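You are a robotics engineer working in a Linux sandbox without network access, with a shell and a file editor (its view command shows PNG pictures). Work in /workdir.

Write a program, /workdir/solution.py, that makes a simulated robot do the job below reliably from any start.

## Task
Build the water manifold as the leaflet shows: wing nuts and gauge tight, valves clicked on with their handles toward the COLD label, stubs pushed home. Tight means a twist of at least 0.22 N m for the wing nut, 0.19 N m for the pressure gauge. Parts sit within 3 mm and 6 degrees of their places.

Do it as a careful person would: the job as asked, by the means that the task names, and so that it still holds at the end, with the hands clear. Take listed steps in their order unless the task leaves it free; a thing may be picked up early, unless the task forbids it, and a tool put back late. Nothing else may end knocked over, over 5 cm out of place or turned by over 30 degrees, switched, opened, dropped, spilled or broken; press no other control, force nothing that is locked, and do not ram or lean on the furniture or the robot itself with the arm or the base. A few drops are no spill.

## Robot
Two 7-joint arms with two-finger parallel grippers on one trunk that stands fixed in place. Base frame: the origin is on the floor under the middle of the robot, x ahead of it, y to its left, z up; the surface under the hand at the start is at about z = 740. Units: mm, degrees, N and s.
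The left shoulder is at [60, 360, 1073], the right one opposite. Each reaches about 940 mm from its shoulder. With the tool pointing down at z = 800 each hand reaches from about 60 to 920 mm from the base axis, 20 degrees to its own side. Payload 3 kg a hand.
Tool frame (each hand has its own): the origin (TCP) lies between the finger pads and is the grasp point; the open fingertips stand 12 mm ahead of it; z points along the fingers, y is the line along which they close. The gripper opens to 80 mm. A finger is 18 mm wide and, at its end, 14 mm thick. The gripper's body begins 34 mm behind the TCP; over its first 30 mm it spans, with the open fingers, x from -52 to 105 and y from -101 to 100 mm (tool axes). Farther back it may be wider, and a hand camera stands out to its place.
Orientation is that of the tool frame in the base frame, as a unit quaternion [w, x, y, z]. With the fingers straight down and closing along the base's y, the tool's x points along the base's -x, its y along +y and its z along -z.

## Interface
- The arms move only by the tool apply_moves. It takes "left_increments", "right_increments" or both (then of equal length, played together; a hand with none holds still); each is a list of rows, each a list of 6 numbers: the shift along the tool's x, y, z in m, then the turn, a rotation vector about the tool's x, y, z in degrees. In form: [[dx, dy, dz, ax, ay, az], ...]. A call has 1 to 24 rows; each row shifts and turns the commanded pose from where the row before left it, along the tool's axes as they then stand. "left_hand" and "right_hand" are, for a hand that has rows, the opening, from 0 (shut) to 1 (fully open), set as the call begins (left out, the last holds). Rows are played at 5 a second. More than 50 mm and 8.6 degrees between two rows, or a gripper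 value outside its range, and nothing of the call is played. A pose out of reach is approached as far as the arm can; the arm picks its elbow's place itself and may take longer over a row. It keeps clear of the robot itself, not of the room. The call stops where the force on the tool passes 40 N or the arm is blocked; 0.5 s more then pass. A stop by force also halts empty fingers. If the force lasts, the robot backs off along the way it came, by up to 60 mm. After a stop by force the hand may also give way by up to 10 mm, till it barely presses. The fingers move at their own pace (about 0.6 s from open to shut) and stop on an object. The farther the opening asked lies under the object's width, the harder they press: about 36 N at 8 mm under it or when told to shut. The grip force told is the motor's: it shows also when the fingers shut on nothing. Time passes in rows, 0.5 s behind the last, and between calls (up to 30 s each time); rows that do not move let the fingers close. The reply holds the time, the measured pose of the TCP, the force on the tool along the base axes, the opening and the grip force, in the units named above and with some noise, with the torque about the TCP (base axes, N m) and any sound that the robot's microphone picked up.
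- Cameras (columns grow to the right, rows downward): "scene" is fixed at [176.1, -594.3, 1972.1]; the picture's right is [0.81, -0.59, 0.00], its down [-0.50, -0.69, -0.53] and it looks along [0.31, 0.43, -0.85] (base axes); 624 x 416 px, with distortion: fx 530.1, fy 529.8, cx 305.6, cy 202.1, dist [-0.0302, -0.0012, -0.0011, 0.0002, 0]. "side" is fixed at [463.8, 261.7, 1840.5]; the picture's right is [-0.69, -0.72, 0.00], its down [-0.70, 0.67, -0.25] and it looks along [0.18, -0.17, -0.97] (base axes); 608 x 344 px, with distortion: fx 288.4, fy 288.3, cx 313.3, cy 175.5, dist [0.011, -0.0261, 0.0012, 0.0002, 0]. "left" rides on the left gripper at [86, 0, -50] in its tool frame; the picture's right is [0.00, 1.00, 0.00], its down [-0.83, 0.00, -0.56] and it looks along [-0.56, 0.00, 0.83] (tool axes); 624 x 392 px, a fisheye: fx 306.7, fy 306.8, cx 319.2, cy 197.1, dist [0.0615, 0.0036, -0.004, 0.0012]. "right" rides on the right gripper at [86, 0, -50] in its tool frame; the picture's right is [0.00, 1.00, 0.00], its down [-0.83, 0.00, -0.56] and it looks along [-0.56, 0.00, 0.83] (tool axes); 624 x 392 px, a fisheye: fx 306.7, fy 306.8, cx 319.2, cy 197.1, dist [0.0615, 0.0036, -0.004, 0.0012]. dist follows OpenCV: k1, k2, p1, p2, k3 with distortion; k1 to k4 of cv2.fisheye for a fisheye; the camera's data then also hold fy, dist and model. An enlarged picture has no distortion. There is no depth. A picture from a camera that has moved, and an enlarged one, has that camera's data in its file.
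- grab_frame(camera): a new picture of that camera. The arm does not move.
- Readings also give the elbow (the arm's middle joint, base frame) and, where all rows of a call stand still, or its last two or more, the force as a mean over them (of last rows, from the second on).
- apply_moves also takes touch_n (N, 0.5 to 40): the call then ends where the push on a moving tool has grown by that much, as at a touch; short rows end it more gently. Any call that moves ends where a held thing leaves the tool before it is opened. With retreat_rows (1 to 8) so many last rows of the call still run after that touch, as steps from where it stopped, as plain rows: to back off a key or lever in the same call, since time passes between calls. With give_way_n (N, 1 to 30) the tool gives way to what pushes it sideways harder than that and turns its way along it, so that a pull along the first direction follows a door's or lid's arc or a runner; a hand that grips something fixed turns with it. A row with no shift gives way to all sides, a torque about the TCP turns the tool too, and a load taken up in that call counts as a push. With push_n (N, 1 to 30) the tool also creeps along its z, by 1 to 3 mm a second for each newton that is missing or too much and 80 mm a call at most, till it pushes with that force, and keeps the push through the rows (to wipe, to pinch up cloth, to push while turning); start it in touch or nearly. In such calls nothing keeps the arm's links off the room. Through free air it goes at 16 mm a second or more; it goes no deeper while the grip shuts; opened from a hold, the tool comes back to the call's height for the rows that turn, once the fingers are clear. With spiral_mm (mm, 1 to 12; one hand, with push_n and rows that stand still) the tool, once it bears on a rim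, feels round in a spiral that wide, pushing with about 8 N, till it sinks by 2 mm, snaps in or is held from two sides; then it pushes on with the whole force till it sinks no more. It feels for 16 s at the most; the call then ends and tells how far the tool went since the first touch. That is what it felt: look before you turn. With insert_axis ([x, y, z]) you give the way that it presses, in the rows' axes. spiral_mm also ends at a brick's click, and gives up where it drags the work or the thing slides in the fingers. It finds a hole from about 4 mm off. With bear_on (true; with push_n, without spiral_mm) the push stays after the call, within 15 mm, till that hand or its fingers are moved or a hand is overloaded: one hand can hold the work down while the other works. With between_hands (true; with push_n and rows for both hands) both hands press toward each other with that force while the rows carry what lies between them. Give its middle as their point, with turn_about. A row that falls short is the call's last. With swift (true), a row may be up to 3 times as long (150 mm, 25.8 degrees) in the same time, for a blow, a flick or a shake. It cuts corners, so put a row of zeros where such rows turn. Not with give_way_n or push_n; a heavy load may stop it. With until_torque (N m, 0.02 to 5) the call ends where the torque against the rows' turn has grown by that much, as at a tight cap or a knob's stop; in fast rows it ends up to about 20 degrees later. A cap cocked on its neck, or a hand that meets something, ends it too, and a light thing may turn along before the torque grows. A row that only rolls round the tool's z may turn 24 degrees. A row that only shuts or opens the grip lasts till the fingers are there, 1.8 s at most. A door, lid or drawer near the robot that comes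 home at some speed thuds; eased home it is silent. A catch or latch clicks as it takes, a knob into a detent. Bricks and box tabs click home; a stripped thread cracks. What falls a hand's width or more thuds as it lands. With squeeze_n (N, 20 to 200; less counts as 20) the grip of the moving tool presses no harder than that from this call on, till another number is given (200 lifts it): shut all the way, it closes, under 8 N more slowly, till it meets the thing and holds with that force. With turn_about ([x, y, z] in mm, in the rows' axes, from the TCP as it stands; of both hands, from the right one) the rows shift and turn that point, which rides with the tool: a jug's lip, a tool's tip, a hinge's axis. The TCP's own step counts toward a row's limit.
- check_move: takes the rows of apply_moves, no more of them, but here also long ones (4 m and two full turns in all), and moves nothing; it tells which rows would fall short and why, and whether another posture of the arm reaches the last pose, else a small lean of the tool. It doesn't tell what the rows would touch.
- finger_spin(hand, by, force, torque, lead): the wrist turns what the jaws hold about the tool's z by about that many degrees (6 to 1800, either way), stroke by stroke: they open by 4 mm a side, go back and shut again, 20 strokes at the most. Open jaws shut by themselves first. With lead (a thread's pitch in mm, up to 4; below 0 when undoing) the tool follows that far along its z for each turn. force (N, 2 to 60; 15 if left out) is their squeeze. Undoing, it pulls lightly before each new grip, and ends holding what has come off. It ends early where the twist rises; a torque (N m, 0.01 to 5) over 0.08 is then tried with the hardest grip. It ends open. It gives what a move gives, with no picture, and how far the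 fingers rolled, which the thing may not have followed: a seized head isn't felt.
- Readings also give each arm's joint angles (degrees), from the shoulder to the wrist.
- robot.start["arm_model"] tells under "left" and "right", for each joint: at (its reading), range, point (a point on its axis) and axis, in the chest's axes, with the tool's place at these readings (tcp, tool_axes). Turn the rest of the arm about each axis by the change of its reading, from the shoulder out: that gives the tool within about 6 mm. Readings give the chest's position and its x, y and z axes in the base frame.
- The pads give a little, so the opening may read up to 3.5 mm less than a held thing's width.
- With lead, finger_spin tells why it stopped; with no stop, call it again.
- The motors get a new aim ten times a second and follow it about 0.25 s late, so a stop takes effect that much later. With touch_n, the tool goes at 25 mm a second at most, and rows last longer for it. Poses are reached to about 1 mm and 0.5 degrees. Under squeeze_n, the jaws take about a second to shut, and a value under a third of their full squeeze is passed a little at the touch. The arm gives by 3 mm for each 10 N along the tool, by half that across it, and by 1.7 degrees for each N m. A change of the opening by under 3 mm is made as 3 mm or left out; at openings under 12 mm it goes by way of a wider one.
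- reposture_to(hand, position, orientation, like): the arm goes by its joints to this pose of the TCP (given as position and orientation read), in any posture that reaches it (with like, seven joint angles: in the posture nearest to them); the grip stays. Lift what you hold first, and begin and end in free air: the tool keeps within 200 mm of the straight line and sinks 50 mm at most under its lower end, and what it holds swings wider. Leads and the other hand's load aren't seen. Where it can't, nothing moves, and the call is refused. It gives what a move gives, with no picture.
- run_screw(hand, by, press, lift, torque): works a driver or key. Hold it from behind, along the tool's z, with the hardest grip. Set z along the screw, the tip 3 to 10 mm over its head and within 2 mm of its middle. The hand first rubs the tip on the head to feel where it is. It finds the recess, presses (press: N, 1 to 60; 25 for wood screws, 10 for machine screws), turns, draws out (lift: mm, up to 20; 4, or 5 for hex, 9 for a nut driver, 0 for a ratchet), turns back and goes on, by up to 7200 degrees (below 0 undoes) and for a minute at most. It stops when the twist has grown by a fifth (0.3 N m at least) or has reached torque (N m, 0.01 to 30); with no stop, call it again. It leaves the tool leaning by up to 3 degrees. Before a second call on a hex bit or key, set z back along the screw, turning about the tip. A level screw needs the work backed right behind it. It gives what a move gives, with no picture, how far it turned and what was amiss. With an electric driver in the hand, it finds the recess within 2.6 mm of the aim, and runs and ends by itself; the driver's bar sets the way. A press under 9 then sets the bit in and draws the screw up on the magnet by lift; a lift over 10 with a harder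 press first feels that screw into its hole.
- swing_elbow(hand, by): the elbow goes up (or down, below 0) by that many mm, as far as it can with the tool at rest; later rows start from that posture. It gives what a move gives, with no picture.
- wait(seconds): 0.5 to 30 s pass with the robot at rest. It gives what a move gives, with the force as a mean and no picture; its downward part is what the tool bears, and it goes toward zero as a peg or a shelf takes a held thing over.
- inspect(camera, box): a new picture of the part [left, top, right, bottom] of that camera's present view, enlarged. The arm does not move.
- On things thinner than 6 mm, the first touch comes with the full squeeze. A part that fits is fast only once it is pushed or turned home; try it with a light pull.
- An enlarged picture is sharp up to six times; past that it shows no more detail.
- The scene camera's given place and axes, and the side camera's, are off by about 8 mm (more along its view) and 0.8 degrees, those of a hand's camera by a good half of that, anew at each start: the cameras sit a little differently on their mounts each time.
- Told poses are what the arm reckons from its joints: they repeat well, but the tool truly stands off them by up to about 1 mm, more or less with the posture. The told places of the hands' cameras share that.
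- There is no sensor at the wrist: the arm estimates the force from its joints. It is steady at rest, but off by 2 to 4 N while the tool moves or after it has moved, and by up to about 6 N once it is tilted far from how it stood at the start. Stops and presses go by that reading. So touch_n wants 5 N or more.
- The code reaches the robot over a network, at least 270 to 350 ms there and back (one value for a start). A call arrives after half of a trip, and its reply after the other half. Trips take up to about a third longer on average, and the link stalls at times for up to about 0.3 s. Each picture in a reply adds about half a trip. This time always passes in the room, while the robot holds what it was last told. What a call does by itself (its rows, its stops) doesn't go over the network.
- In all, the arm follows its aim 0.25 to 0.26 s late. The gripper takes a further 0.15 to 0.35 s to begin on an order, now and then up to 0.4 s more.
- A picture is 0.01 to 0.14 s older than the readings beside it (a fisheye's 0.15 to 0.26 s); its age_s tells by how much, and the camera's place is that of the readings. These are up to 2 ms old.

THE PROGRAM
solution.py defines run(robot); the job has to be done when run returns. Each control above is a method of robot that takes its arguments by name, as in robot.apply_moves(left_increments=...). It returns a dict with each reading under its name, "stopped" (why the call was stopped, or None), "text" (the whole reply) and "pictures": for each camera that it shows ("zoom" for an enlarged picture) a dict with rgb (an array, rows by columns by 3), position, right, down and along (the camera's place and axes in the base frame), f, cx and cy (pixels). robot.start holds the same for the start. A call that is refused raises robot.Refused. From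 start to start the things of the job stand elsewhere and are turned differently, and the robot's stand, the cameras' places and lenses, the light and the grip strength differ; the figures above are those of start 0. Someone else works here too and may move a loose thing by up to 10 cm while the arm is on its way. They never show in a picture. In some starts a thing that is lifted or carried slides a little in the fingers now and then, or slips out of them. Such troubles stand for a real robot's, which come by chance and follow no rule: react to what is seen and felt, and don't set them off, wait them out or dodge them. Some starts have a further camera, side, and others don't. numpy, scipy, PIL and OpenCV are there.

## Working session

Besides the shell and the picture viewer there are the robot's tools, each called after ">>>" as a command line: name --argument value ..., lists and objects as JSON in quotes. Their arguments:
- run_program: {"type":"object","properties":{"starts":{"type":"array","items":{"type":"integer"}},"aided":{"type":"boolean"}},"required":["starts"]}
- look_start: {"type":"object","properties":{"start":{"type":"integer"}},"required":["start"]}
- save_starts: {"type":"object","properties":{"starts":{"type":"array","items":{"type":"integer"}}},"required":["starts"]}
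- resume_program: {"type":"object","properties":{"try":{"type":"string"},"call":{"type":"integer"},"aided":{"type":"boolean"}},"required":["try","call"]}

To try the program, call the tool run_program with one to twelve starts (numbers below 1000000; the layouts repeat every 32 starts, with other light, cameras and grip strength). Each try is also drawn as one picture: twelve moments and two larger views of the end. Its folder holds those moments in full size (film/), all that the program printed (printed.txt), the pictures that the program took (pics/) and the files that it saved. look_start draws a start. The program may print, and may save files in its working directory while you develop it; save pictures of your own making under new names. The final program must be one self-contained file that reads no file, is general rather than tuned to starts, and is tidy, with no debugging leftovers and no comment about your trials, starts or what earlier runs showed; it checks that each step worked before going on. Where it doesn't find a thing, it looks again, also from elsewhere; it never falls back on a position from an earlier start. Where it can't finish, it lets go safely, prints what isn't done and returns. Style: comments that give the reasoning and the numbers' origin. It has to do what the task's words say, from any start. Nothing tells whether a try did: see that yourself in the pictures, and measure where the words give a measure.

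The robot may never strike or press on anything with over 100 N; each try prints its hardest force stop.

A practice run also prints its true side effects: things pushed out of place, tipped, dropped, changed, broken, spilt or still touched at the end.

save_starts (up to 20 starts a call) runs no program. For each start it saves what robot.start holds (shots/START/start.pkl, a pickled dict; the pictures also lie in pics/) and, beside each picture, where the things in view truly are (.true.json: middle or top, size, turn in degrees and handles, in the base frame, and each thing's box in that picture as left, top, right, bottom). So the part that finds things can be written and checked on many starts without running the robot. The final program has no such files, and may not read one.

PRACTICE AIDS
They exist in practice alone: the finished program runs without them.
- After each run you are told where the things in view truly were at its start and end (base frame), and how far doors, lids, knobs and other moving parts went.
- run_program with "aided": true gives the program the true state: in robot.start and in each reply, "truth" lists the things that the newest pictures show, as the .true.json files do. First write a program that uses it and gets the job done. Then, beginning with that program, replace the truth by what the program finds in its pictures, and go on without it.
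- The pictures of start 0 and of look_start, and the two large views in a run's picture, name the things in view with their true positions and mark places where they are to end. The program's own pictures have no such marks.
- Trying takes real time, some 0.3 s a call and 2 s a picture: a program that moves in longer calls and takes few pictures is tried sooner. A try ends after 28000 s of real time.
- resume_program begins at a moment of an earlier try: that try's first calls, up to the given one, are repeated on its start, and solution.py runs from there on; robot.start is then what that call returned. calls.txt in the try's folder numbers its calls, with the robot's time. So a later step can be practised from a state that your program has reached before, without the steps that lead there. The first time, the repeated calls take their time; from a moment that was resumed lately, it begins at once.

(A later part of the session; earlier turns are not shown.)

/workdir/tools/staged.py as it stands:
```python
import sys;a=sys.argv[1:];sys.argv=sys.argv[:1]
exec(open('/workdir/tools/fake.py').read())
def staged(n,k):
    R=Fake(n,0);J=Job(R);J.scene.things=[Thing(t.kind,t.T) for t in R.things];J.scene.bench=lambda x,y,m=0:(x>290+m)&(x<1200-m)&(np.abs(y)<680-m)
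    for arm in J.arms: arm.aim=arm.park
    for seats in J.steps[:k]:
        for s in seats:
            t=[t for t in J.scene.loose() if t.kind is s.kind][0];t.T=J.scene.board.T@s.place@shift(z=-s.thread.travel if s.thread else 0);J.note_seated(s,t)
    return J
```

```bash
cd /workdir && sed -n 80,340p src/j_job.py
```

```text
            valves.append(Seat(f'{names[colour]} valve {number}', VALVE[colour], (x, y, port_top - 14), 14, 20,
                               on=manifolds[colour], push=True, handle=True))
            stubs.append(Seat(f'{names[colour]} stub {number}', STUB[colour], (x, y, port_top + 22), 20, 50,
                              ROUND, on=valves[-1], push=True))
    return [list(manifolds.values()), straps, nuts, [gauge], valves, stubs]


# ---------------------------------------------------------------------------------------------
# The work
# ---------------------------------------------------------------------------------------------

# Places on its own half of the bench that a hand's camera looks at, and the hand's yaw and tilt.
SURVEY = [(500, 480, 0, 30), (640, 330, 70, 8), (780, 170, 0, 14), (520, 130, -80, 14), (740, 450, -170, 16)]

# Like LOOSE and FLAT: for a thing in the fingers that has stayed put or has slid, for one in its
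# seat, and for one that has just been seen.
FIRM = np.array([0.8, 0.8, 0.3, 0.02, 0.02, 0.04])
HELD = np.array([3, 3, 3, 0.1, 0.1, 0.1])
SEATED = np.array([0.7, 0.7, 3, 0.03, 0.03, 0.15])
STILL = np.array([1, 1, 0.4, 0.004, 0.004, 0.01])


def viewpoint(x, y, yaw, tilt, distance):
    """The tool's pose at which its camera looks at a place on the bench from that far."""
    return (shift(x, y, TABLE) @ turn('z', yaw) @ turn('y', tilt) @ DOWN
            @ pose(CAMERA[:3, :3]) @ shift(z=-distance) @ inv(CAMERA))


class Setback(Exception):
    """Something went otherwise than planned."""


class Job:
    SETBACKS = 8        # in a row, with no part gained between them, before the job is given up

    def __init__(self, robot):
        self.arms = [Arm(robot, 'left'), Arm(robot, 'right')]
        self.scene, self.steps, self.surveys = Scene(), leaflet(), 0
        self.at_hand = None     # the thing that is being worked on

    def run(self):
        try:
            for seats in self.steps:
                self.do(seats)
        except Setback:
            print('Not done:', ', '.join(seat.name for seats in self.steps for seat in seats if not seat.done))
        for arm in self.arms:
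                self.free_hand(arm)
                self.fly(arm, arm.park)

    def do(self, seats):
        """One step of the leaflet. After a setback the hands are freed and all is looked at again."""
        setbacks, best = 0, 0
        while setbacks <= self.SETBACKS:
            try:
                if setbacks or not self.surveys:
                    for arm in self.arms:
                        self.free_hand(arm)
                    self.survey()
                # A part may be dragged, and set down twice on its way, and then has to be made fast.
                for _ in range(6 * len(seats) + 1):
                    if not self.advance(seats):
                        return
                raise Setback('the step does not come to an end')
            except Exception as setback:    # a refused call, or a fit that fails outright, is one as well
                print('Setback:', setback if isinstance(setback, Setback) else repr(setback))
                done = sum(seat.done for seat in seats)
                setbacks, best = (1, done) if done > best else (setbacks + 1, best)
        raise Setback('too many setbacks')

    def advance(self, seats):
        """Does the next thing that the seats need; False if they need nothing more."""
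        if not self.scene.of(BOARD):
            raise Setback('the board is not found')
        for seat, thing in itertools.product(seats, self.scene.loose()):
            if not seat.thing and thing.kind is seat.kind and seat.admits(self.scene.board, thing.T):
                self.note_seated(seat, thing)
        seats = [seat for seat in seats if not seat.done]
        seat = next((seat for seat in seats if seat.thing), None)
        if seat:
            self.at_hand = seat.thing
            (self.tighten if seat.thread else self.swivel if seat.fast else self.press)(seat)
        elif seats:
            self.bring(seats)
        return bool(seats)

    def bring(self, seats):
        """Takes a part into one of the empty seats or toward it, setting it down as seldom as can be.
        Whatever lies across one of these seats has to go first."""
        first, loose = {seat.kind: seat for seat in reversed(seats)}, self.scene.loose()
        room = np.vstack([apply(self.scene.board.T @ seat.place, seat.kind.shape.skin[:200]) for seat in seats])
        things = ([thing for thing in loose if Relief([thing]).above(room, 2) < 0]
                  or [thing for thing in loose if thing.kind in first])
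        planners = [Planner(self.scene, self.arms, thing, first.get(thing.kind)) for thing in things]
        # The nearest come first, as they may be in the way of the others.
        planners.sort(key=lambda planner: norm(planner.thing.middle - planner.goal[:3, 3]))
        for way, planner in itertools.product(Planner.WAYS, planners):
            self.at_hand, move = planner.thing, planner.plan([way])
            if move:
                move = self.pick(planner, move)
                if move:
                    move = self.carry(planner, move)
                    self.insert(move) if move.seat else self.set_down(move)
                    self.scene.failed.pop()
                return
        for remedy, planner in itertools.product((Planner.drag, Planner.lift), planners):
            shifting = remedy(planner)
            if shifting:
                return self.drag(*shifting)
        raise Setback(f'{"no way to bring" if planners else "no part found for"} the {seats[0].name}')

    # Looking

    def survey(self):
        """Looks the bench over with both hands, each time from other places, and once more if a
        part is missing."""
        focus = self.at_hand.middle if self.at_hand else HOME[:3, 3]
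        for _ in range(2):
            dx, dy, share = [(0, 0, 1), (-20, -60, 0.75), (20, 50, 0.55)][self.surveys % 3]
            views = self.look_closely(focus) if self.at_hand else []
            for arm in self.arms:
                side = arm.reach.side
                own = [self.look(arm, viewpoint(x + dx, (y + dy) * side, share * yaw * side, tilt, 435))
                       for x, y, yaw, tilt in SURVEY]
                if not self.surveys:
                    sight_fingers(own)
                views += own
            self.scene.update(views, focus) if self.surveys else self.scene.begin(views)
            self.surveys += 1
            if not any(kind.pinches or kind is BOARD for kind in self.scene.missing()):
                return

    def look(self, arm, tool):
        self.travel(arm, tool, opening=80)
        return arm.picture()

    def look_closely(self, point):
        """Pictures of a place from two sides."""
        views, relief = [], Relief(self.scene.things)
        tools = viewpoint(*point[:2], np.arange(0, 360, 15) + 5 * self.surveys, 15, 270)
        for _ in range(2):
            costs = np.array([arm.reach.strain(tools, relief) + arm.way(arm.aim, tools) for arm in self.arms])
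            if np.isfinite(costs).any():
                arm, k = np.unravel_index(costs.argmin(), costs.shape)
                views.append(self.look(self.arms[arm], tools[k]))
                tools = tools[angle(tools[:, :3, 0], tools[k, :3, 0]) > 100]
        return views

    def see_board(self, view, give):
        if not self.scene.follow_board([view], give):
            raise Setback('the board is not where it was')

    def see_loose(self, arm, thing):
        if not self.scene.follow(thing, arm.picture(thing.middle, thing.shape.radius + 30)):
            raise Setback(f'the {thing.kind.name} is not where it was')

    def see_load(self, arm, view):
        """Measures how the thing sits in the fingers. It can slide there, and turn about the line along
        which they close or about its own axis; but one picture tells depth badly, so that has to show clearly."""
        thing, others, own = arm.load, self.scene.without(arm.load), pose(arm.hold[:3, :3])
        start = lambda give, change=np.eye(4): thing.copy(view.tool @ change @ inv(arm.hold), give)
        fits = [refined(start(FIRM), [view], others, (3, 2))]
        fits += [refined(start(HELD, shift(z=slide)), [view], others, (6, 3)) for slide in (0, 9)]
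        if best_of(fits)[0] < GOOD:
            swings = [*turn('y', [0, 20, -20]), *inv(own) @ turn('z', [20, -20]) @ own]
            fits += [refined(start(LOOSE, swing), [view], others, (10, 5)) for swing in swings]
        score, found = best_of(fits, fits[0][1], -0.05)
        if score < POOR:
            raise Setback(f'the {thing.kind.name} is not seen in the fingers')
        thing.put(found.T)
        arm.hold = inv(thing.T) @ view.tool

    def see_seated(self, arm, seat, thing):
        """Checks that the thing is lodged in its seat; if not, it counts as loose."""
        board, others = self.scene.board, self.scene.without(thing)
        if seat.thing:
            board.riders.remove(thing)
            seat.thing = None
        within = inv(board.T) @ thing.T
        view = arm.picture(thing.middle, thing.shape.radius + 45)
        self.see_board(view, FLAT)
        fits = []
        for spin in sorted(wrap(np.arange(0, 360 / len(thing.kind.twins), 15)), key=abs) if seat.swivels else [0]:
            fits.append(refined(thing.copy(board.T @ within @ turn('z', spin), SEATED), [view], others, (5, 2)))
            if fits[-1][0] > GOOD:
                break
        score, found = best_of(fits, fits[0][1], -0.05)
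        thing.put(found.T)
        # Steel that is seen at a slant mirrors the wood, so clear edges will do without the colour.
        if score < POOR and edge_score(thing, [view], others) < SHARP or not seat.admits(board, thing.T):
            raise Setback(f'the {seat.name} does not sit right')
        self.note_seated(seat, thing)

    def note_seated(self, seat, thing):
        board = self.scene.board
        seat.thing, thing.T = thing, seat.lodged(board, thing.T)
        board.riders.append(thing)
        miss = offset(seat.nearest(board, thing.T), thing.T)
        seat.askew = np.degrees(miss[5])
        # A push fit that has not taken stands 5 mm proud.
        seat.fast &= bool(miss[2] < 3.3)

    # Moving

    def fly(self, arm, goal, **options):
        """Takes the tool straight up, and across to a safe height above goal."""
        outline = np.vstack([BODY, finger_points(40)]
                            + ([apply(inv(arm.hold), arm.load.shape.skin[:200])] if arm.load else []))
        poses = arm.line(arm.aim, goal)
        points, relief = apply(poses, outline), Relief(self.scene.without(arm.load))
        # The hand also stays over any small part that someone may have put in its way.
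        room = np.min([relief.above(points, 30) - 25, points[..., 2].min(1) - TABLE - 75,
                       arm.reach.headroom(poses, *arm.reach.posture(poses)[:2], relief) - 20], 0)
        heights = poses[:, 2, 3] - np.minimum(room, 0)
        poses[:, 2, 3] = np.minimum(np.maximum.accumulate(heights), np.maximum.accumulate(heights[::-1])[::-1])
        rise = [poses[0]] * 2 if poses[0, 2, 3] > arm.aim[2, 3] + 3 else []
        if not arm.move(*rise, *poses[1:], poses[-1], **options):
            raise Setback(f'the {arm.name} hand was stopped on its way')

    def rise(self, arm, **options):
        self.fly(arm, arm.aim, **options)

    def travel(self, arm, goal, **options):
        """Flies to goal once the other arm is parked. An arm whose elbow has drifted is parked too."""
        for other in self.arms:
            away = other is not arm and norm((other.aim - other.park)[:2, 3]) > 20
            if away or other is arm and not arm.load and abs(arm.joints[2]) > 50:
                self.fly(other, other.park)
                other.unwind()
        self.fly(arm, goal, **options)

    def pick(self, planner, move):
        """Takes hold of the thing by a plan that is made anew from a close picture, if there still is one."""
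        thing = move.thing
        for _ in range(3):
            planned = move
            self.travel(move.arm, move.pick, opening=80)
            self.see_loose(move.arm, thing)
            move = planner.plan()
            if not move:
                return None
            change = offset(planned.pick, move.pick)
            if move.arm is planned.arm and norm(change[:2]) < 15 and np.degrees(norm(change[3:])) < 25:
                break
        else:
            self.travel(move.arm, move.pick, opening=80)
        arm = move.arm
        self.scene.failed.append(move.pick)         # till the move has been carried out
        if not arm.descend(move.pick, 5, opening=move.opening) and arm.T[2, 3] > move.pick[2, 3] + 3:
            raise Setback(f'the fingers met something at the {thing.kind.name}')
        self.grip(arm, move.width, thing)
        thing.put(move.pick @ inv(move.hold))
        arm.load, arm.hold = thing, inv(thing.T) @ arm.aim
        return move

    def drag(self, arm, thing, tool, opening, step):
        """Draws a thing along the bench, between the fingers or else under their shut tips, which
        hold better than the wood; with no step, it is lifted and put aside. How it has turned on the
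        way is for a new survey to tell."""
        self.travel(arm, tool, opening=80)
```

```bash
cd /workdir && sed -n 340,600p src/j_job.py; cat src/z_dev.py
```

```text
        self.travel(arm, tool, opening=80)
        self.at_hand, before = thing, thing.middle
        self.see_loose(arm, thing)
        self.scene.failed.append(tool)
        arm.descend(shift(*thing.middle - before - 4 * UP * (not opening)) @ tool, 12, touch=5, opening=opening)
        arm.rest(opening=0)
        if step is None:
            arm.load, arm.hold = thing, inv(thing.T) @ arm.aim
            self.free_hand(arm)
        else:
            pressing = dict(touch_n=10) if opening else dict(push_n=5, insert_axis=(-arm.aim[2, :3]).tolist())
            arm.move(step @ arm.aim, stride=5, **pressing)
            thing.put(step @ thing.T)
            if opening:
                self.let_go(arm, opening)
        self.survey()

    def grip(self, arm, width, thing, opening=0):
        arm.rest(opening=opening)
        if arm.opening > width + 2:
            arm.rest(2)
        # The pads give, so the opening reads up to 3.5 mm under the width.
        if not width - 4.5 < arm.opening < width + 2:
            raise Setback(f'the fingers did not get the {thing.kind.name}')

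    def let_go(self, arm, opening=None):
        opening = min(opening or arm.opening + PLAY, 80)
        arm.rest(opening=opening)
        if arm.opening < opening - 3:
            arm.rest(3)
        arm.load = None

    def carry(self, planner, move):
        """Takes the thing over its place, or by a new plan if it has swung in the fingers."""
        arm, thing = move.arm, move.thing
        for _ in range(3):
            self.travel(arm, move.end @ arm.hold)
            self.see_load(arm, arm.picture(apply(arm.T @ inv(arm.hold), thing.shape.middle), thing.shape.radius + 25))
            if angle(arm.hold[:3, 2], move.hold[:3, 2]) < 8:
                return move
            move = planner.go_on(arm)
            if not move:
                break
        raise Setback(f'the {thing.kind.name} has swung in the fingers')

    def set_down(self, move):
        arm, thing = move.arm, move.thing
        arm.descend(shift(z=-2) @ move.end @ arm.hold, 8)
        thing.put(arm.T @ inv(arm.hold))
        if thing.T[2, 3] > move.end[2, 3] + 6:
            raise Setback(f'the {thing.kind.name} met something on its way down')
        self.let_go(arm, move.opening)
        thing.put(move.end @ move.roll)
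        thing.places.append(thing.middle)
        self.rise(arm)

    def free_hand(self, arm):
        """Leaves the hand empty and clear; what it still holds is set down on the bench."""
        thing = arm.load
        if thing:
            arm.rest(3)
            thing.put(arm.T @ inv(arm.hold))
        if thing and arm.opening > 3:
            self.rise(arm)
            thing.put(arm.aim @ inv(arm.hold))
            aside = Planner(self.scene, [arm], thing).go_on(arm)
            if aside:
                self.travel(arm, aside.end @ arm.hold)
            # It is not known how the thing hangs, so the hand feels for the bench.
            low = thing.kind.grounded(arm.aim @ inv(arm.hold), TABLE - 15)
            arm.descend(low @ arm.hold, 45)
            thing.put(arm.T @ inv(arm.hold))
        if arm.opening < 75:
            self.let_go(arm)
        self.rise(arm)

    # Fitting

    def line_up(self, arm, seat, wide):
        """The tool's pose that seats its load, from one picture of both, so that the errors of
        the camera and of the arm cancel."""
        thing, board = arm.load, self.scene.board
        thing.put(arm.T @ inv(arm.hold))
        mouth = apply(board.T @ seat.place, [0, 0, seat.depth])
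        view = arm.picture() if wide else arm.picture((mouth + thing.middle) / 2, thing.shape.radius + 30)
        self.see_load(arm, view)
        if wide or thing.kind not in MANIFOLD.values():
            self.see_board(view, FLAT if wide else STILL)
        else:
            # From close by, a manifold may hide most of the board; then the wide picture has to do.
            self.scene.follow_board([view], STILL)
        goal = seat.nearest(board, thing.T)
        if seat.on and not wide:
            # The part below has some play of its own.
            base, mouth = seat.on.thing, apply(goal, [0, 0, seat.depth])
            found = refined(base.copy(base.T, STILL), [view], self.scene.without(base), (2,))[1]
            goal = shift(*(apply(found.T @ inv(base.T), mouth) - mouth)[:2]) @ goal
        return goal @ arm.hold

    def insert(self, move):
        arm, seat, thing = move.arm, move.seat, move.thing
        for _ in range(3):
            goal = self.line_up(arm, seat, wide=True)
            if norm((goal - arm.aim)[:2, 3]) < 12 and angle(goal[:3, 2], arm.aim[:3, 2]) < 10:
                break
            self.travel(arm, shift(z=seat.depth) @ goal)
        # A push fit may hold the part up soon after it has entered; all others go right down.
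        entered = seat.depth - 4 if seat.push else 2.8
        arm.clicked = False
        for _ in range(3):
            if not arm.descend(shift(z=seat.depth + 7) @ goal, 0):
                raise Setback(f'the {thing.kind.name} met something over its seat')
            goal = self.line_up(arm, seat, wide=False)
            held_up = lambda: arm.T[2, 3] - goal[2, 3] > entered and arm.opening > 3
            arm.descend(shift(z=-3) @ goal, seat.depth + 7)
            if held_up():
                self.feel_for_hole(arm, seat)
            if arm.opening < 3:
                raise Setback(f'the {thing.kind.name} slipped out of the fingers')
            if not held_up():
                break
            arm.move(shift(z=seat.depth + 7 + goal[2, 3] - arm.aim[2, 3]) @ arm.aim, stride=10)
        else:
            raise Setback(f'the {seat.name} does not go in')
        if seat.push:
            self.push(arm, 26)
            # A valve snaps on, or else is pressed afterward; a stub goes home without a sound.
            seat.fast = arm.clicked or not seat.handle
        self.let_go(arm)
        thing.put(goal @ inv(arm.hold))
        self.rise(arm)
        self.see_seated(arm, seat, thing)

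    def feel_for_hole(self, arm, seat):
        """A spiral may fail to notice that a push fit has entered, and its rubbing in the bore would
        turn the valve. So such a part is wiped straight to and fro over the rim instead."""
        down = (-arm.aim[2, :3]).tolist()
        if seat.push:
            star = [shift(*reach * turn('z', way)[:3, 0]) @ arm.aim for way in (0, 60, 120) for reach in (2, -2)]
            arm.move(*[arm.aim] * 4, *star, arm.aim, stride=1.5, push_n=11, insert_axis=down)
        else:
            arm.rest(push_n=12, spiral_mm=4, insert_axis=down)

    def push(self, arm, most):
        """Pushes down in two stages, or till the part clicks. Arm and pads give about 0.7 mm a newton."""
        for force in (most / 2, most):
            if not arm.clicked:
                arm.move(shift(z=-0.8 * force) @ arm.aim, stride=2, touch_n=force)

    def over_seat(self, seat, height, sweep, opening):
        """The arm, and the roll, with which an upright hand best sweeps these angles over a seat."""
        relief, options = Relief(self.scene.without(seat.thing)), []
        point = seat.thing.T[:3, 3] + height * UP
        for arm, joint in itertools.product(self.arms, range(-140, 141, 10)):
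            roll = arm.reach.middle_roll(point) + joint
            tools = shift(*point) @ turn('z', roll + np.array(sweep)) @ DOWN
            costs = (arm.reach.strain(tools, relief) + seat.blindness(self.scene.board, tools)
                     + crowding(tools, opening, relief) + self.scene.distrust(tools))
            options.append((costs.max() + arm.way(arm.aim, tools[0]) + abs(joint) / 100, arm, roll))
        cost, arm, roll = min(options, key=lambda option: option[0])
        if np.isinf(cost):
            raise Setback(f'no room for a hand over the {seat.name}')
        return arm, roll, lambda roll: shift(*seat.thing.T[:3, 3] + height * UP) @ turn('z', roll) @ DOWN

    def press(self, seat):
        """Presses a part home from above with the shut fingertips, which cannot slip as a grip does."""
        thing = seat.thing
        tip = thing.shape.corners[:, 2].max() + 12
        arm, roll, tool = self.over_seat(seat, tip, [0], 0)
        self.travel(arm, tool(roll), opening=80)
        self.see_seated(arm, seat, thing)
        arm.clicked = False
        arm.descend(shift(z=-3) @ tool(roll), 10, opening=0)
        self.push(arm, 32)
        # That is the hardest push that such a fit needs, and the fingertips tell its height best.
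        home = arm.T[2, 3] - tip - (self.scene.board.T @ seat.place)[2, 3] < 2.5
        self.rise(arm)
        self.let_go(arm, 80)
        self.see_seated(arm, seat, thing)
        seat.fast = bool(home)
        if not home:
            raise Setback(f'the {seat.name} does not go home')

    def swivel(self, seat):
        """Turns a valve on its port, by its top, so that the handle points to the COLD label. The
        fingers may turn it as they shut, or slip on it, so it is looked at while they hold it."""
        thing, width = seat.thing, 24
        # Beside the gauge the fingers have room for little more than 20 degrees.
        least, most = np.sort(np.sign(seat.askew) * np.array([-4, 18]))
        arm, roll, tool = self.over_seat(seat, 54, -np.linspace(least, most, 4), width + PLAY)
        self.travel(arm, tool(roll), opening=80)
        self.see_seated(arm, seat, thing)
        if seat.done:
            return
        before = abs(seat.askew)
        self.scene.failed.append(tool(roll))
        if not arm.descend(tool(roll), 5, opening=width + PLAY):
            raise Setback(f'the fingers met something at the {seat.name}')
        self.grip(arm, width, thing)
        turned = 0
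        for _ in range(4):
            self.see_seated(arm, seat, thing)
            step = np.clip(seat.askew, least - turned, most - turned)
            if abs(step) < 1.2:
                break
            arm.play(rolls(step, 5))
            thing.put(thing.T @ turn('z', -step))
            turned += step
        self.let_go(arm)
        self.rise(arm)
        self.see_seated(arm, seat, thing)
        if seat.done or abs(seat.askew) < before - 5:
            self.scene.failed.pop()

    def tighten(self, seat):
        """Screws the part down by half turns, clockwise from above."""
        thing, thread = seat.thing, seat.thread
        arm, middle, tool = self.over_seat(seat, thread.height, range(-105, 121, 15), thread.clear)
        # The farthest back that the hand can begin, in line with the wings.
        first = lambda: middle + 115 - (middle + 115 - heading(thing.T[:3, 0])) % (360 / len(thing.kind.twins))
        self.travel(arm, tool(first()), opening=thread.clear)
        self.see_seated(arm, seat, thing)
        roll, floor = first(), (self.scene.board.T @ seat.place)[2, 3] - thread.travel
        self.travel(arm, tool(roll))
        if not arm.descend(tool(roll), 5):
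            raise Setback(f'the fingers met something at the {seat.name}')
        for stroke in range(int(2 * thread.travel / thread.pitch) + 8):
            self.grip(arm, thread.width, thing, thread.grip)
            unloaded, held = arm.twist, None
            # The first strokes bear down a little so that the thread takes; the last ones go slowly.
            degrees = roll - (middle - 90)
            sink = thread.pitch * degrees / 360 + (stroke < 2)
            stride = 22.5 if thing.T[2, 3] - floor > 2 else 12
            if not arm.play(rolls(degrees, stride, sink), until_torque=0.37):
                # The stop lets the twist go again, and may be a false one. So it is built up anew.
                for _ in range(12):
                    if arm.twist - unloaded < 0.5:
                        arm.play(rolls(3))
                held = arm.twist
            self.let_go(arm, thread.clear)
            turned = 120 + wrap(roll - roll_of(arm.T) - 120)
            roll -= turned
            thing.put(shift(z=max(-thread.pitch * turned / 360, floor - thing.T[2, 3])) @ thing.T @ turn('z', -turned))
            # The torque reading wanders as the arm moves, but its fall at letting go is good to 0.03 N m.
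            if held is not None and held - arm.twist > thread.torque + 0.1:
                seat.fast = True
                break
            back = 180 * (roll < middle - 70)
            if not arm.play(arm.rows([tool(roll)]) + rolls(-back)):
                raise Setback(f'the fingers met something at the {seat.name}')
            roll += back
        self.rise(arm)
        self.see_seated(arm, seat, thing)
        if not seat.fast or thing.T[2, 3] - floor > 3:
            seat.fast = False
            raise Setback(f'the {seat.name} does not draw tight')


def run(robot):
    Job(robot).run()


# ---- development logging (not part of the final program) ----
import pickle,re,time,traceback,os
np.set_printoptions(precision=1,suppress=True,linewidth=200)
CAP_SETBACKS,CAP_T,RESUME=14,3600,None
KINDS={k.name:k for k in [BOARD,LEAFLET,RACK,STRAP,NUT,GAUGE,PEG_BOARD,STAND,*MANIFOLD.values(),*VALVE.values(),*STUB.values()]}
def six(A,B): return offset(A,B)*[1,1,1,57.3,57.3,57.3]
class Abort(BaseException): pass
class Proxy:
    def __init__(s,r):
        s.r,s.start,s.Refused,s.n,s.t,s.rec,s.f=r,r.start,r.Refused,0,r.start['t'],[],open('log.txt','w');s.job=None;s.cpu=time.process_time()
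    def log(s,*a): print(*a,file=s.f,flush=True)
    def __getattr__(s,name):
        def call(**k):
            cpu=time.process_time()-s.cpu;s.n+=1
            if s.t>CAP_T: raise Abort('time')
            r=getattr(s.r,name)(**k);s.t=r.get('t',s.t)
            if name=='inspect':
                s.log('#%d cpu %.1f pic %s %s'%(s.n,cpu,k['camera'],k['box']));s.rec.append((s.n,name,k,dump(s.job)))
            else:
                h=k.get('hand') or ('left' if 'left_increments' in k else 'right');rows=np.array(k.get(h+'_increments',[[0]*6]))
                odd=[p[:260] for p in r['text'].split('\n') if not re.match(r'(left|right)_|chest|t:|stops so far',p)]
                s.log(('#%d cpu %.1f t %.1f '+name*(name!='apply_moves')+'%s n%d d%.0f a%.0f')%(s.n,cpu,s.t,h[0],len(rows),1000*norm(rows[:,:3]).sum(),norm(rows[:,3:]).sum()),
                      {a.replace(h+'_',''):np.round(b,2).tolist() for a,b in k.items() if 'incr' not in a and a!='hand'} or '','p',np.array(r[h+'_position']),'F',np.array(r[h+'_wrist_force']),'Mz %.2f o %.1f'%(r[h+'_ft_torque'][2],r[h+'_opening']),
                      'q',np.round(r[h+'_joint angles']).astype(int).tolist(),*odd)
                s.rec.append((s.n,name,k,{a:b for a,b in r.items() if a!='pictures'}))
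            s.cpu=time.process_time();return r
        return call
def dump(J):
    th=J.scene.things;ix=lambda t:th.index(t) if t in th else None
    return dict(things=[(t.kind.name,t.T,t.give) for t in th],seats=[(ix(x.thing),x.fast) for x in sum(J.steps,[])],surveys=J.surveys,
                arms=[(a.mount,a.wood,a.aim,ix(a.load),a.hold,a.opening) for a in J.arms],bench=J.scene.bench and [c.cell_contents for c in J.scene.bench.__closure__ or []])
def restore(J,d):
    th=J.scene.things=[Thing(KINDS[n],T,g) for n,T,g in d['things']];J.surveys=d['surveys']
    for x,(i,fast) in zip(sum(J.steps,[]),d['seats']):
        x.fast=fast
        if i is not None: x.thing=th[i];J.scene.board.riders.append(th[i])
    for a,(a.mount,a.wood,a.aim,i,a.hold,a.opening) in zip(J.arms,d['arms']): a.load=None if i is None else th[i]
    if d['bench']:
        into,size=d['bench']
        J.scene.bench=lambda x,y,margin=0:(np.abs(apply(into,np.stack(np.broadcast_arrays(x,y,0),-1))[...,:2])<np.array(size)/2-margin).all(-1)
def run(robot):
    global refined
    if 'arm_model' not in robot.start or not robot.start.get('pictures',{}).get('left'):
        st=pickle.load(open(f'/workdir/runs/{RESUME[0]}/start.pkl','rb'));robot.start={**st,**robot.start,'pictures':st['pictures']}
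    pickle.dump(robot.start,open('start.pkl','wb'))
    R=Proxy(robot);J=R.job=Job(R);states={};quiet=[0];count=[0];brief=[]
    if RESUME and R.t>0: restore(J,pickle.load(open(f'/workdir/runs/{RESUME[0]}/rec.pkl','rb'))[1][RESUME[1]]);R.n=RESUME[1]
    plain=refined
    def refined(thing,views,others,reaches):
        T=thing.T;r=plain(thing,views,others,reaches)
        if not quiet[0]: R.log('      fit %s %s q %.2f e %.2f'%(thing.kind.name,reaches,r[0],edge_score(thing,views,others) if thing.kind is BOARD else 0),six(T@shift(*thing.shape.middle),thing.T@shift(*thing.shape.middle)))
        return r
    def name(a):
        if isinstance(a,Move): return '%s %s at %s lean %.0f/%.0f to %s %s cost %.1f'%(a.arm.name,a.thing.kind.name,a.thing.middle,lean_of(a.pick),lean_of(a.end@a.hold),a.end[:3,3],a.seat.name if a.seat else 'bench',a.cost)
        return getattr(a,'name','')
    def trace(m):
        f=getattr(J,m)
        def g(*a,**k):
            if m=='advance': states[R.n]=dump(J)
            R.log('==',m,'@%d t %.0f'%(R.n,R.t),*[name(x) for x in a]);quiet[0]+=m=='survey'
            if m in('insert','set_down','drag','swivel','tighten','press','survey'): brief.append('%s@%.0f'%(m[:3],R.t))
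            try: return f(*a,**k)
            except Setback as e:
                if not hasattr(e,'seen'):
                    e.seen=1;count[0]+=1;R.log('!! SETBACK',e);print('at call %d t %.0f'%(R.n,R.t),end=' ')
                    if count[0]>CAP_SETBACKS: raise Abort(str(e))
                raise
            except Exception as e:
                if not hasattr(e,'seen'): e.seen=1;count[0]+=1;traceback.print_exc(file=R.f)
                raise
            finally:
                quiet[0]-=m=='survey'
                if m=='survey':
                    for t in J.scene.things: R.log('   ',t.kind.name,t.middle,'tilt %.0f'%angle(t.T[:3,2],UP))
                    R.log('    missing',[k.name for k in J.scene.missing()],'mounts',[six(np.eye(4),x.mount) for x in J.arms])
        setattr(J,m,g)
    for m in('advance','survey','pick','carry','set_down','drag','swivel','insert','press','push','tighten','free_hand','see_loose','see_seated','see_load','line_up'):
        if hasattr(J,m): trace(m)
    try: experiment(J,R) if 'experiment' in globals() else J.run()
    except Abort as e: print('ABORT',e)
    except Exception: traceback.print_exc(file=R.f);print(traceback.format_exc()[-600:])
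    pickle.dump((R.rec,states),open('rec.pkl','wb'))
    print('end t %.0f calls %d setbacks %d done %d/17'%(R.t,R.n,count[0],sum(x.done for x in sum(J.steps,[]))))
```

```bash
cd /workdir && cat /tmp/p232.py; cat src/c_parts.py; ls runs/040_start232/pics | sed -n 1,200p | grep png | tr '\n' ' '; sed -n 176,190p runs/040_start232/calls.txt | cut -c1-200
```

```text
import sys;ARGS=sys.argv[1:];sys.argv=sys.argv[:1]
exec(open('/workdir/tools/staged.py').read())
np.set_printoptions(precision=1,suppress=True,linewidth=200)
def scene(which):
    J=staged(8,2);th=pickle.load(open('/tmp/s232a.pkl','rb'))[0] if which=='a' else pickle.load(open('/tmp/s232b.pkl','rb'))
    J.scene.things=J.scene.without(*J.scene.of(NUT,LEAFLET))+[Thing(KINDS[n],T) for n,T in th if n=='leaflet' or n=='wing nut' and T[0,3]>870]
    return J,J.scene.of(NUT)[0]
if 1:
  for w in 'ab':
    J,t=scene(w);P=Planner(J.scene,J.arms,t,J.steps[2][1]);print(w,t.middle,'nut x',t.T[:3,0],'z',t.T[:3,2])
    lf=J.scene.of(LEAFLET)[0];print('leaflet foot',apply(lf.T,[[-100,-214,0],[96,-214,0],[-100,214,0]]))
    h=rough_holds(t,P.around);arm=J.arms[1];rel=Relief([t],P.around)
    print('rough',len(h),'spans',arm.reach.spans(h.picks).sum(),'finite',np.isfinite(arm.reach.strain(h.picks,rel)).sum())
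    k=np.isfinite(arm.reach.strain(h.picks,Relief([])));print('without relief',k.sum())
    for arm,hs in P.rough:
        for i in range(min(len(hs),8)): print(arm.name,'o',hs.openings[i],'lean %.0f'%lean_of(hs.picks[i]),'y',heading(hs.picks[i][:3,1]).round(),hs.picks[i][:3,3]-t.middle,'c %.1f'%hs.costs[i])
    r=P.drag();print('drag',r and (r[3],lean_of(r[2]).round(),heading(r[2][:3,1]).round(),r[2][:3,3]-t.middle,r[4][:3,3]))
    # reach map
    for lean in range(20,70,5):
        tools=shift(*t.middle+[0,0,8])@turn('z',range(0,360,5))@turn('y',lean)@DOWN
        a=J.arms[1].reach
        sp=a.spans(tools);s0=np.isfinite(a.strain(tools,Relief([])));s1=np.isfinite(a.strain(tools,rel))
        print(lean,'spans',sp.sum(),'strain',s0.sum(),s1.sum(),'min stretch %.0f %.0f'%(a.stretch(tools).min(),a.stretch(tools,110).min()),heading(tools[s1][:,:3,2]).round())


# ---------------------------------------------------------------------------------------------
# The parts, as measured in close pictures (mm). Each stands upright on z = 0 of its own frame.
# ---------------------------------------------------------------------------------------------

# On the board, x points to the inlets and y to the HOT label.
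LANE, STUD, CRADLE_FLOOR, STUD_TOP = 42, 122, 24, 71
BAR, PORT_TOP = 28, 42                  # a manifold's square body and the top of its ports
PORTS = {BLUE: (-75, -25, 25), RED: (-50, 50)}
GAUGE_PORT = 79


def mouth(radius, z, outward):
    """The rim of a hole, as a wafer that only lends its edge to the fit."""
    return lathe((radius, z), (radius, z + 0.25 * outward)), UNSURE


def board_shape():
    pieces = [(box(170, 85, (0, 18)), WOOD),
              (box(24.7, (-81, -67.3), (18, 18.3)), BLUE), (box(24.7, (67.3, 81), (18, 18.3)), RED)]
    wall = prism('x', (102, 138), (14.6, 24), (14.6, 32), (17.5, 36), (21, 36), (21, 24))
    stop = prism('y', (-14, 14), (140.3, 24), (140.3, 25.7), (143, 29), (147, 29), (147, 24))
    for end in ([1, 1, 1], [-1, 1, 1]):
        pieces.append((box((102, 147), 70, (18, CRADLE_FLOOR)) * end, BLACK))
        pieces.append(((lathe((4, 24), (4, 70), (3, STUD_TOP)) + [STUD, 0, 0]) * end, UNSURE))
        pieces += [((corners + [0, y, 0]) * end, BLACK)
                   for y in (LANE, -LANE) for corners in (wall, wall * [1, -1, 1], stop)]
    return Shape(pieces, 5)


def manifold_shape(colour):
    """The inlet is at the +x end."""
    section = [(y * a, 14 + z * b) for a, b in ((14, 12.7), (12.7, 14)) for y in (1, -1) for z in (1, -1)]
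    lengthwise = shift(z=14) @ turn('y', 90)
    port = lambda x, r: (lathe((r, 27), (r, PORT_TOP - 1.4), (r - 1.4, PORT_TOP)) + [x, 0, 0], BRASS)
    return Shape([(box((98.7, 140), 14.1, (0, BAR)), colour), (box((-140, -94.7), 14.1, (0, BAR)), colour),
                  (prism('x', (-94.7, 98.7), *section), GREY), (box((-94.7, 98.7), 14.1, (9, 19)), colour),
                  (apply(lengthwise, lathe((9.5, 140), (9.5, 149.5), sides=6)), BRASS),
                  (apply(lengthwise, lathe((7.5, 149.5), (7.5, 163), (6.5, 164))), BRASS)]
                 + [port(x, 6.2) for x in PORTS[colour]] + [port(GAUGE_PORT, 6)] * (colour == BLUE), 3.5)


def strap_shape():
    """Its length lies along y; the legs are bevelled to slip over the manifolds."""
    leg = prism('x', (-12, 12), (56.7, 11), (61, 11), (61, 0), (60, 0), (56.7, 4))
    return Shape([(box(12, 61, (11, 16)), GREY), (leg, GREY), (leg * [1, -1, 1], GREY),
                  mouth(4.8, 16, 1)], 2.5)


def stub_shape(colour):
    return Shape([(lathe((6.7, 0), (7.92, 1.4), (7.92, 88.6), (6.7, 90)), colour),
                  mouth(5.5, 90, 1), mouth(5.5, 0, -1)], 2.5)


def valve_shape(colour):
    """The narrow bore is below, the wide one above, and the handle on the -y side."""
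    stem = apply(shift(z=26) @ turn('x', 90), lathe((3.3, 10), (3.3, 18), sides=16))
    belly = lathe((11, 13), (12.4, 20), (12.7, 26), (12.4, 31), (11.5, 40))
    return Shape([(lathe((11.5, 0), (11.5, 20)), BRASS), (belly, BRASS), (lathe((12, 30), (12, 56)), BRASS),
                  (stem, BRASS), (rounded(box(4.8, (-24.1, -17.4), (12.4, 40)), 1.6), colour),
                  mouth(8, 0, -1), mouth(9.7, 56, 1)], 2)


def nut_shape():
    wing = prism('y', (-2, 2), (7.5, 2), (12, 2), (21.8, 12.5), (21.8, 22), (13, 22), (7.5, 11))
    return Shape([(lathe((8.9, 0), (8.9, 11)), GREY), (wing, GREY), (wing * [-1, 1, 1], GREY),
                  mouth(4.3, 11, 1), mouth(4.8, 0, -1)], 1.5)


def gauge_shape():
    return Shape([(lathe((10.5, 0), (10.5, 13)), BRASS), (lathe((10, 13), (10, 30)), BRASS),
                  (lathe((22, 30), (25, 33), (25, 51), (24, 52)), BLACK),
                  (lathe((23.4, 52), (23.4, 52.3)), GREY), mouth(7, 0, -1)], 2.5)


def peg_board_shape(x, y, *pegs):
    return Shape([(box(x, y, (0, 9.7)), WOOD)]
                 + [(lathe((5, 9.7), (5, 20), sides=16) + [*at, 0], WOOD) for at in pegs], 3)


def rack_shape():
    return Shape([(box(112, 25, (0, 26)), WOOD)], 4)


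def leaflet_shape():
    """A tent card whose face leans back by 20 degrees."""
    return Shape([(prism('y', (-214, 214), (-100, 0), (12, 310), (-94, 0)), GREY),
                  (prism('y', (-214, 214), (-94, 0), (12, 310), (96, 0)), UNSURE)], 10)
000_left.png 000_right.png 000_scene.png 000_side.png 006_zoom.png 008_zoom.png 011_zoom.png 013_zoom.png 016_zoom.png 021_zoom.png 024_zoom.png 026_zoom.png 029_zoom.png 031_zoom.png 034_zoom.png 041_zoom.png 042_zoom.png 045_zoom.png 050_zoom.png 056_zoom.png 063_zoom.png 064_zoom.png 066_zoom.png 071_zoom.png 077_zoom.png 082_zoom.png 083_zoom.png 086_zoom.png 090_zoom.png 093_zoom.png 098_zoom.png 099_zoom.png 101_zoom.png 106_zoom.png 109_zoom.png 115_zoom.png 116_zoom.png 119_zoom.png 125_zoom.png 127_zoom.png 213_zoom.png 215_zoom.png 223_zoom.png 225_zoom.png 227_zoom.png 230_zoom.png 232_zoom.png 235_zoom.png 237_zoom.png 239_zoom.png 241_zoom.png 244_zoom.png 250_zoom.png 253_zoom.png 255_zoom.png 257_zoom.png 259_zoom.png 263_zoom.png 265_zoom.png 267_zoom.png 269_zoom.png 272_zoom.png 277_zoom.png 279_zoom.png 281_zoom.png 284_zoom.png 286_zoom.png 290_zoom.png 292_zoom.png 294_zoom.png 296_zoom.png 299_zoom.png 305_zoom.png 307_zoom.png 310_zoom.png 312_zoom.png 314_zoom.png 318_zoom.png 320_zoom.png 322_zoom.png 324_zoom.png 326_zoom.png 332_zoom.png 334_zoom.png 336_zoom.png 338_zoom.png 340_zoom.png 343_zoom.png 345_zoom.png 347_zoom.png 349_zoom.png 352_zoom.png 358_zoom.png 360_zoom.png 362_zoom.png 364_zoom.png 367_zoom.png 371_zoom.png 373_zoom.png 375_zoom.png 176 413.4 s apply_moves
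177 414.5 s apply_moves
178 416.2 s apply_moves
179 417.9 s apply_moves
180 418.4 s inspect
181 424.0 s apply_moves
182 424.4 s inspect
183 434.5 s apply_moves
184 436.4 s apply_moves
185 439.7 s apply_moves
186 441.5 s apply_moves
187 446.8 s apply_moves
188 449.1 s apply_moves
189 449.4 s inspect
190 452.4 s apply_moves
```

```bash
cd /workdir && python3 /tmp/p232.py 2>&1 | head -40; grep -n -A14 "== drag" runs/032_start72/log.txt | cut -c1-260 | head -40; ls runs/032_start72/pics | grep png | tr '\n' ' ' | cut -c1-1200
```

```text
a [ 900.3 -116.6  748.9] nut x [ 0.8 -0.6 -0. ] z [-0.6 -0.8 -0. ]
leaflet foot [[ 851.8  -48.7  741.2]
 [1046.4  -72.4  740.5]
 [ 903.5  376.2  741.4]]
rough 311 spans 24 finite 2
without relief 4
right o 70 lean 30 y 120.0 [-10.5  -6.1   8.5] c 7.3
right o 0 lean 40 y 120.0 [-0.7 -0.4 24.1] c 11.9
drag (np.int64(70), np.float64(30.0), np.float64(120.0), array([-10.5,  -6.1,   8.5]), array([-56.4,  20.5,   0. ]))
20 spans 0 strain 0 0 min stretch 737 723 []
25 spans 0 strain 0 0 min stretch 727 710 []
30 spans 0 strain 0 0 min stretch 718 699 []
35 spans 0 strain 0 0 min stretch 712 690 []
40 spans 9 strain 4 0 min stretch 708 683 []
45 spans 12 strain 3 0 min stretch 706 677 []
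50 spans 13 strain 0 0 min stretch 705 675 []
55 spans 14 strain 0 0 min stretch 705 674 []
60 spans 13 strain 0 0 min stretch 705 674 []
65 spans 11 strain 0 0 min stretch 705 674 []
b [919.9 -94.9 749. ] nut x [0.2 1.  0. ] z [ 1.  -0.2  0. ]
leaflet foot [[ 851.8  -48.7  741.2]
 [1046.4  -72.4  740.5]
 [ 903.5  376.2  741.4]]
rough 73 spans 0 finite 0
without relief 0
drag None
20 spans 0 strain 0 0 min stretch 762 748 []
25 spans 0 strain 0 0 min stretch 751 735 []
30 spans 0 strain 0 0 min stretch 743 724 []
35 spans 0 strain 0 0 min stretch 736 715 []
40 spans 0 strain 0 0 min stretch 732 707 []
45 spans 0 strain 0 0 min stretch 729 702 []
50 spans 0 strain 0 0 min stretch 729 699 []
55 spans 0 strain 0 0 min stretch 729 698 []
60 spans 0 strain 0 0 min stretch 729 698 []
65 spans 0 strain 0 0 min stretch 729 698 []
320:== drag @163 t 380 right    
321-#164 cpu 1.1 t 385.4 r n15 d501 a80 {'hand': 1.0} p [ 888.7 -123.1  830.7] F [-0.3 -1.7 -0.1] Mz 0.12 o 80.0 q [10, 67, 10, 58, 1, 26, -19] right joints allow a turn about the tool's z of: [160.0, -210.0]
322-== see_loose @164 t 385 right 
323-#165 cpu 0.0 pic right [204, 22, 434, 253]
324-      fit wing nut (10, 5) q 0.51 e 0.00 [-0.4  1.   0.5  0.5  0.3  1.4]
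325-      fit wing nut (6, 3) q 0.51 e 0.00 [ 0.   0.   0.3  0.1  0.1 -0.3]
326-      fit wing nut (6, 3) q 0.51 e 0.00 [-0.4  1.   0.3  0.1  0.   1.1]
327-#166 cpu 0.1 t 391.1 r n10 d74 a0 {'touch_n': 5, 'hand': 0.88} p [ 887.2 -123.7  758.8] F [-0.4 -1.5 -0.8] Mz 0.19 o 70.0 q [10, 78, 10, 49, 0, 25, -20] right joints allow a turn about the tool's z of: [150.0, -210.0]
328-#167 cpu 0.0 t 392.9 r n1 d0 a0 {'hand': 0.0} p [ 887.4 -123.8  758.7] F [ 0.4 -0.9 -0.5] Mz 0.06 o 11.1 q [10, 78, 10, 50, 0, 24, -21] right joints allow a turn about the tool's z of: [150.0, -210.0]
329-#168 cpu 0.0 t 396.1 r n12 d60 a0 {'touch_n': 10} p [ 831.8 -103.3  758.8] F [ 1.3 -0.8 -2.2] Mz 0.05 o 11.1 q [12, 65, 9, 74, 1, 11, -18] right joints allow a turn about the tool's z of: [170.0, -220.0]
330-#169 cpu 0.0 t 398.2 r n1 d0 a0 {'hand': 0.88} p [ 831.1 -103.5  758.2] F [ 0.6 -0.9 -1.6] Mz 0.00 o 70.1 q [12, 65, 9, 74, 1, 11, -18] right joints allow a turn about the tool's z of: [170.0, -220.0]
331-== survey @169 t 398
332-#170 cpu 0.1 t 403.8 r n23 d740 a45  p [ 418.7 -561.1 1048.3] F [ 0.9 -0.6 -1.1] Mz -0.08 o 70.1 q [-24, -22, -5, 146, -2, 57, -28] right joints allow a turn about the tool's z of: [190.0, -230.0]
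333-#171 cpu 0.0 t 405.1 reposture_tor n1 d0 a0 {'position': [420.0, -560.0, 1050.0], 'orientation': [0.0, 0.0, 1.0, 0.0], 'like': [-10, -23, -18, 145, -8, 58, -23]} p [ 419.9 -559.8 1049.9] F [ 0.4 -0.2 -1.3] Mz -0.04 o 70.1 q [-11, -24, -18, 145, -8, 57, -23
334-#172 cpu 0.0 t 407.2 l n6 d164 a31 {'hand': 1.0} p [ 497.1  419.8 1086.7] F [0.7 0.9 0. ] Mz 0.15 o 79.8 q [-1, 0, -5, 114, -3, 96, -6] left joints allow a turn about the tool's z of: [200.0, -120.0]
000_left.png 000_right.png 000_scene.png 000_side.png 006_zoom.png 008_zoom.png 011_zoom.png 013_zoom.png 016_zoom.png 021_zoom.png 024_zoom.png 026_zoom.png 029_zoom.png 031_zoom.png 034_zoom.png 041_zoom.png 044_zoom.png 049_zoom.png 055_zoom.png 062_zoom.png 064_zoom.png 069_zoom.png 075_zoom.png 080_zoom.png 082_zoom.png 087_zoom.png 090_zoom.png 095_zoom.png 097_zoom.png 102_zoom.png 105_zoom.png 111_zoom.png 114_zoom.png 118_zoom.png 120_zoom.png 195_zoom.png 197_zoom.png 206_zoom.png 208_zoom.png 211_zoom.png 213_zoom.png 215_zoom.png 218_zoom.png 220_zoom.png 222_zoom.png 225_zoom.png 227_zoom.png 231_zoom.png 236_zoom.png 238_zoom.png 243_zoom.png 245_zoom.png 322_zoom.png 327_zoom.png 331_zoom.png 333_zoom.png 337_zoom.png 339_zoom.png 380_zoom.png 385_zoom.png 389_zoom.png 394_zoom.png 399_zoom.png 401_zoom.png 418_zoom.png 420_zoom.png 427_zoom.png 432_zoom.png 436_zoom.png 442_zoom.png 446_zoom.png 448_zoom.png 454_zoom.png 459_zoom.png 464_zoom.png 469_zoom.png 473_zoom.png 475_zoom.png 481_zoom.png 484_zoom.png 488_zoom.png 493_zoom.png 497_zoom.png 499_zoom.png 507_zoom.png 509_zoom.png 515_zoom.png 519_zoom.png 524_zoom.png 533_zoom.png 537_zoom.png 542_zoom.png 54
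```

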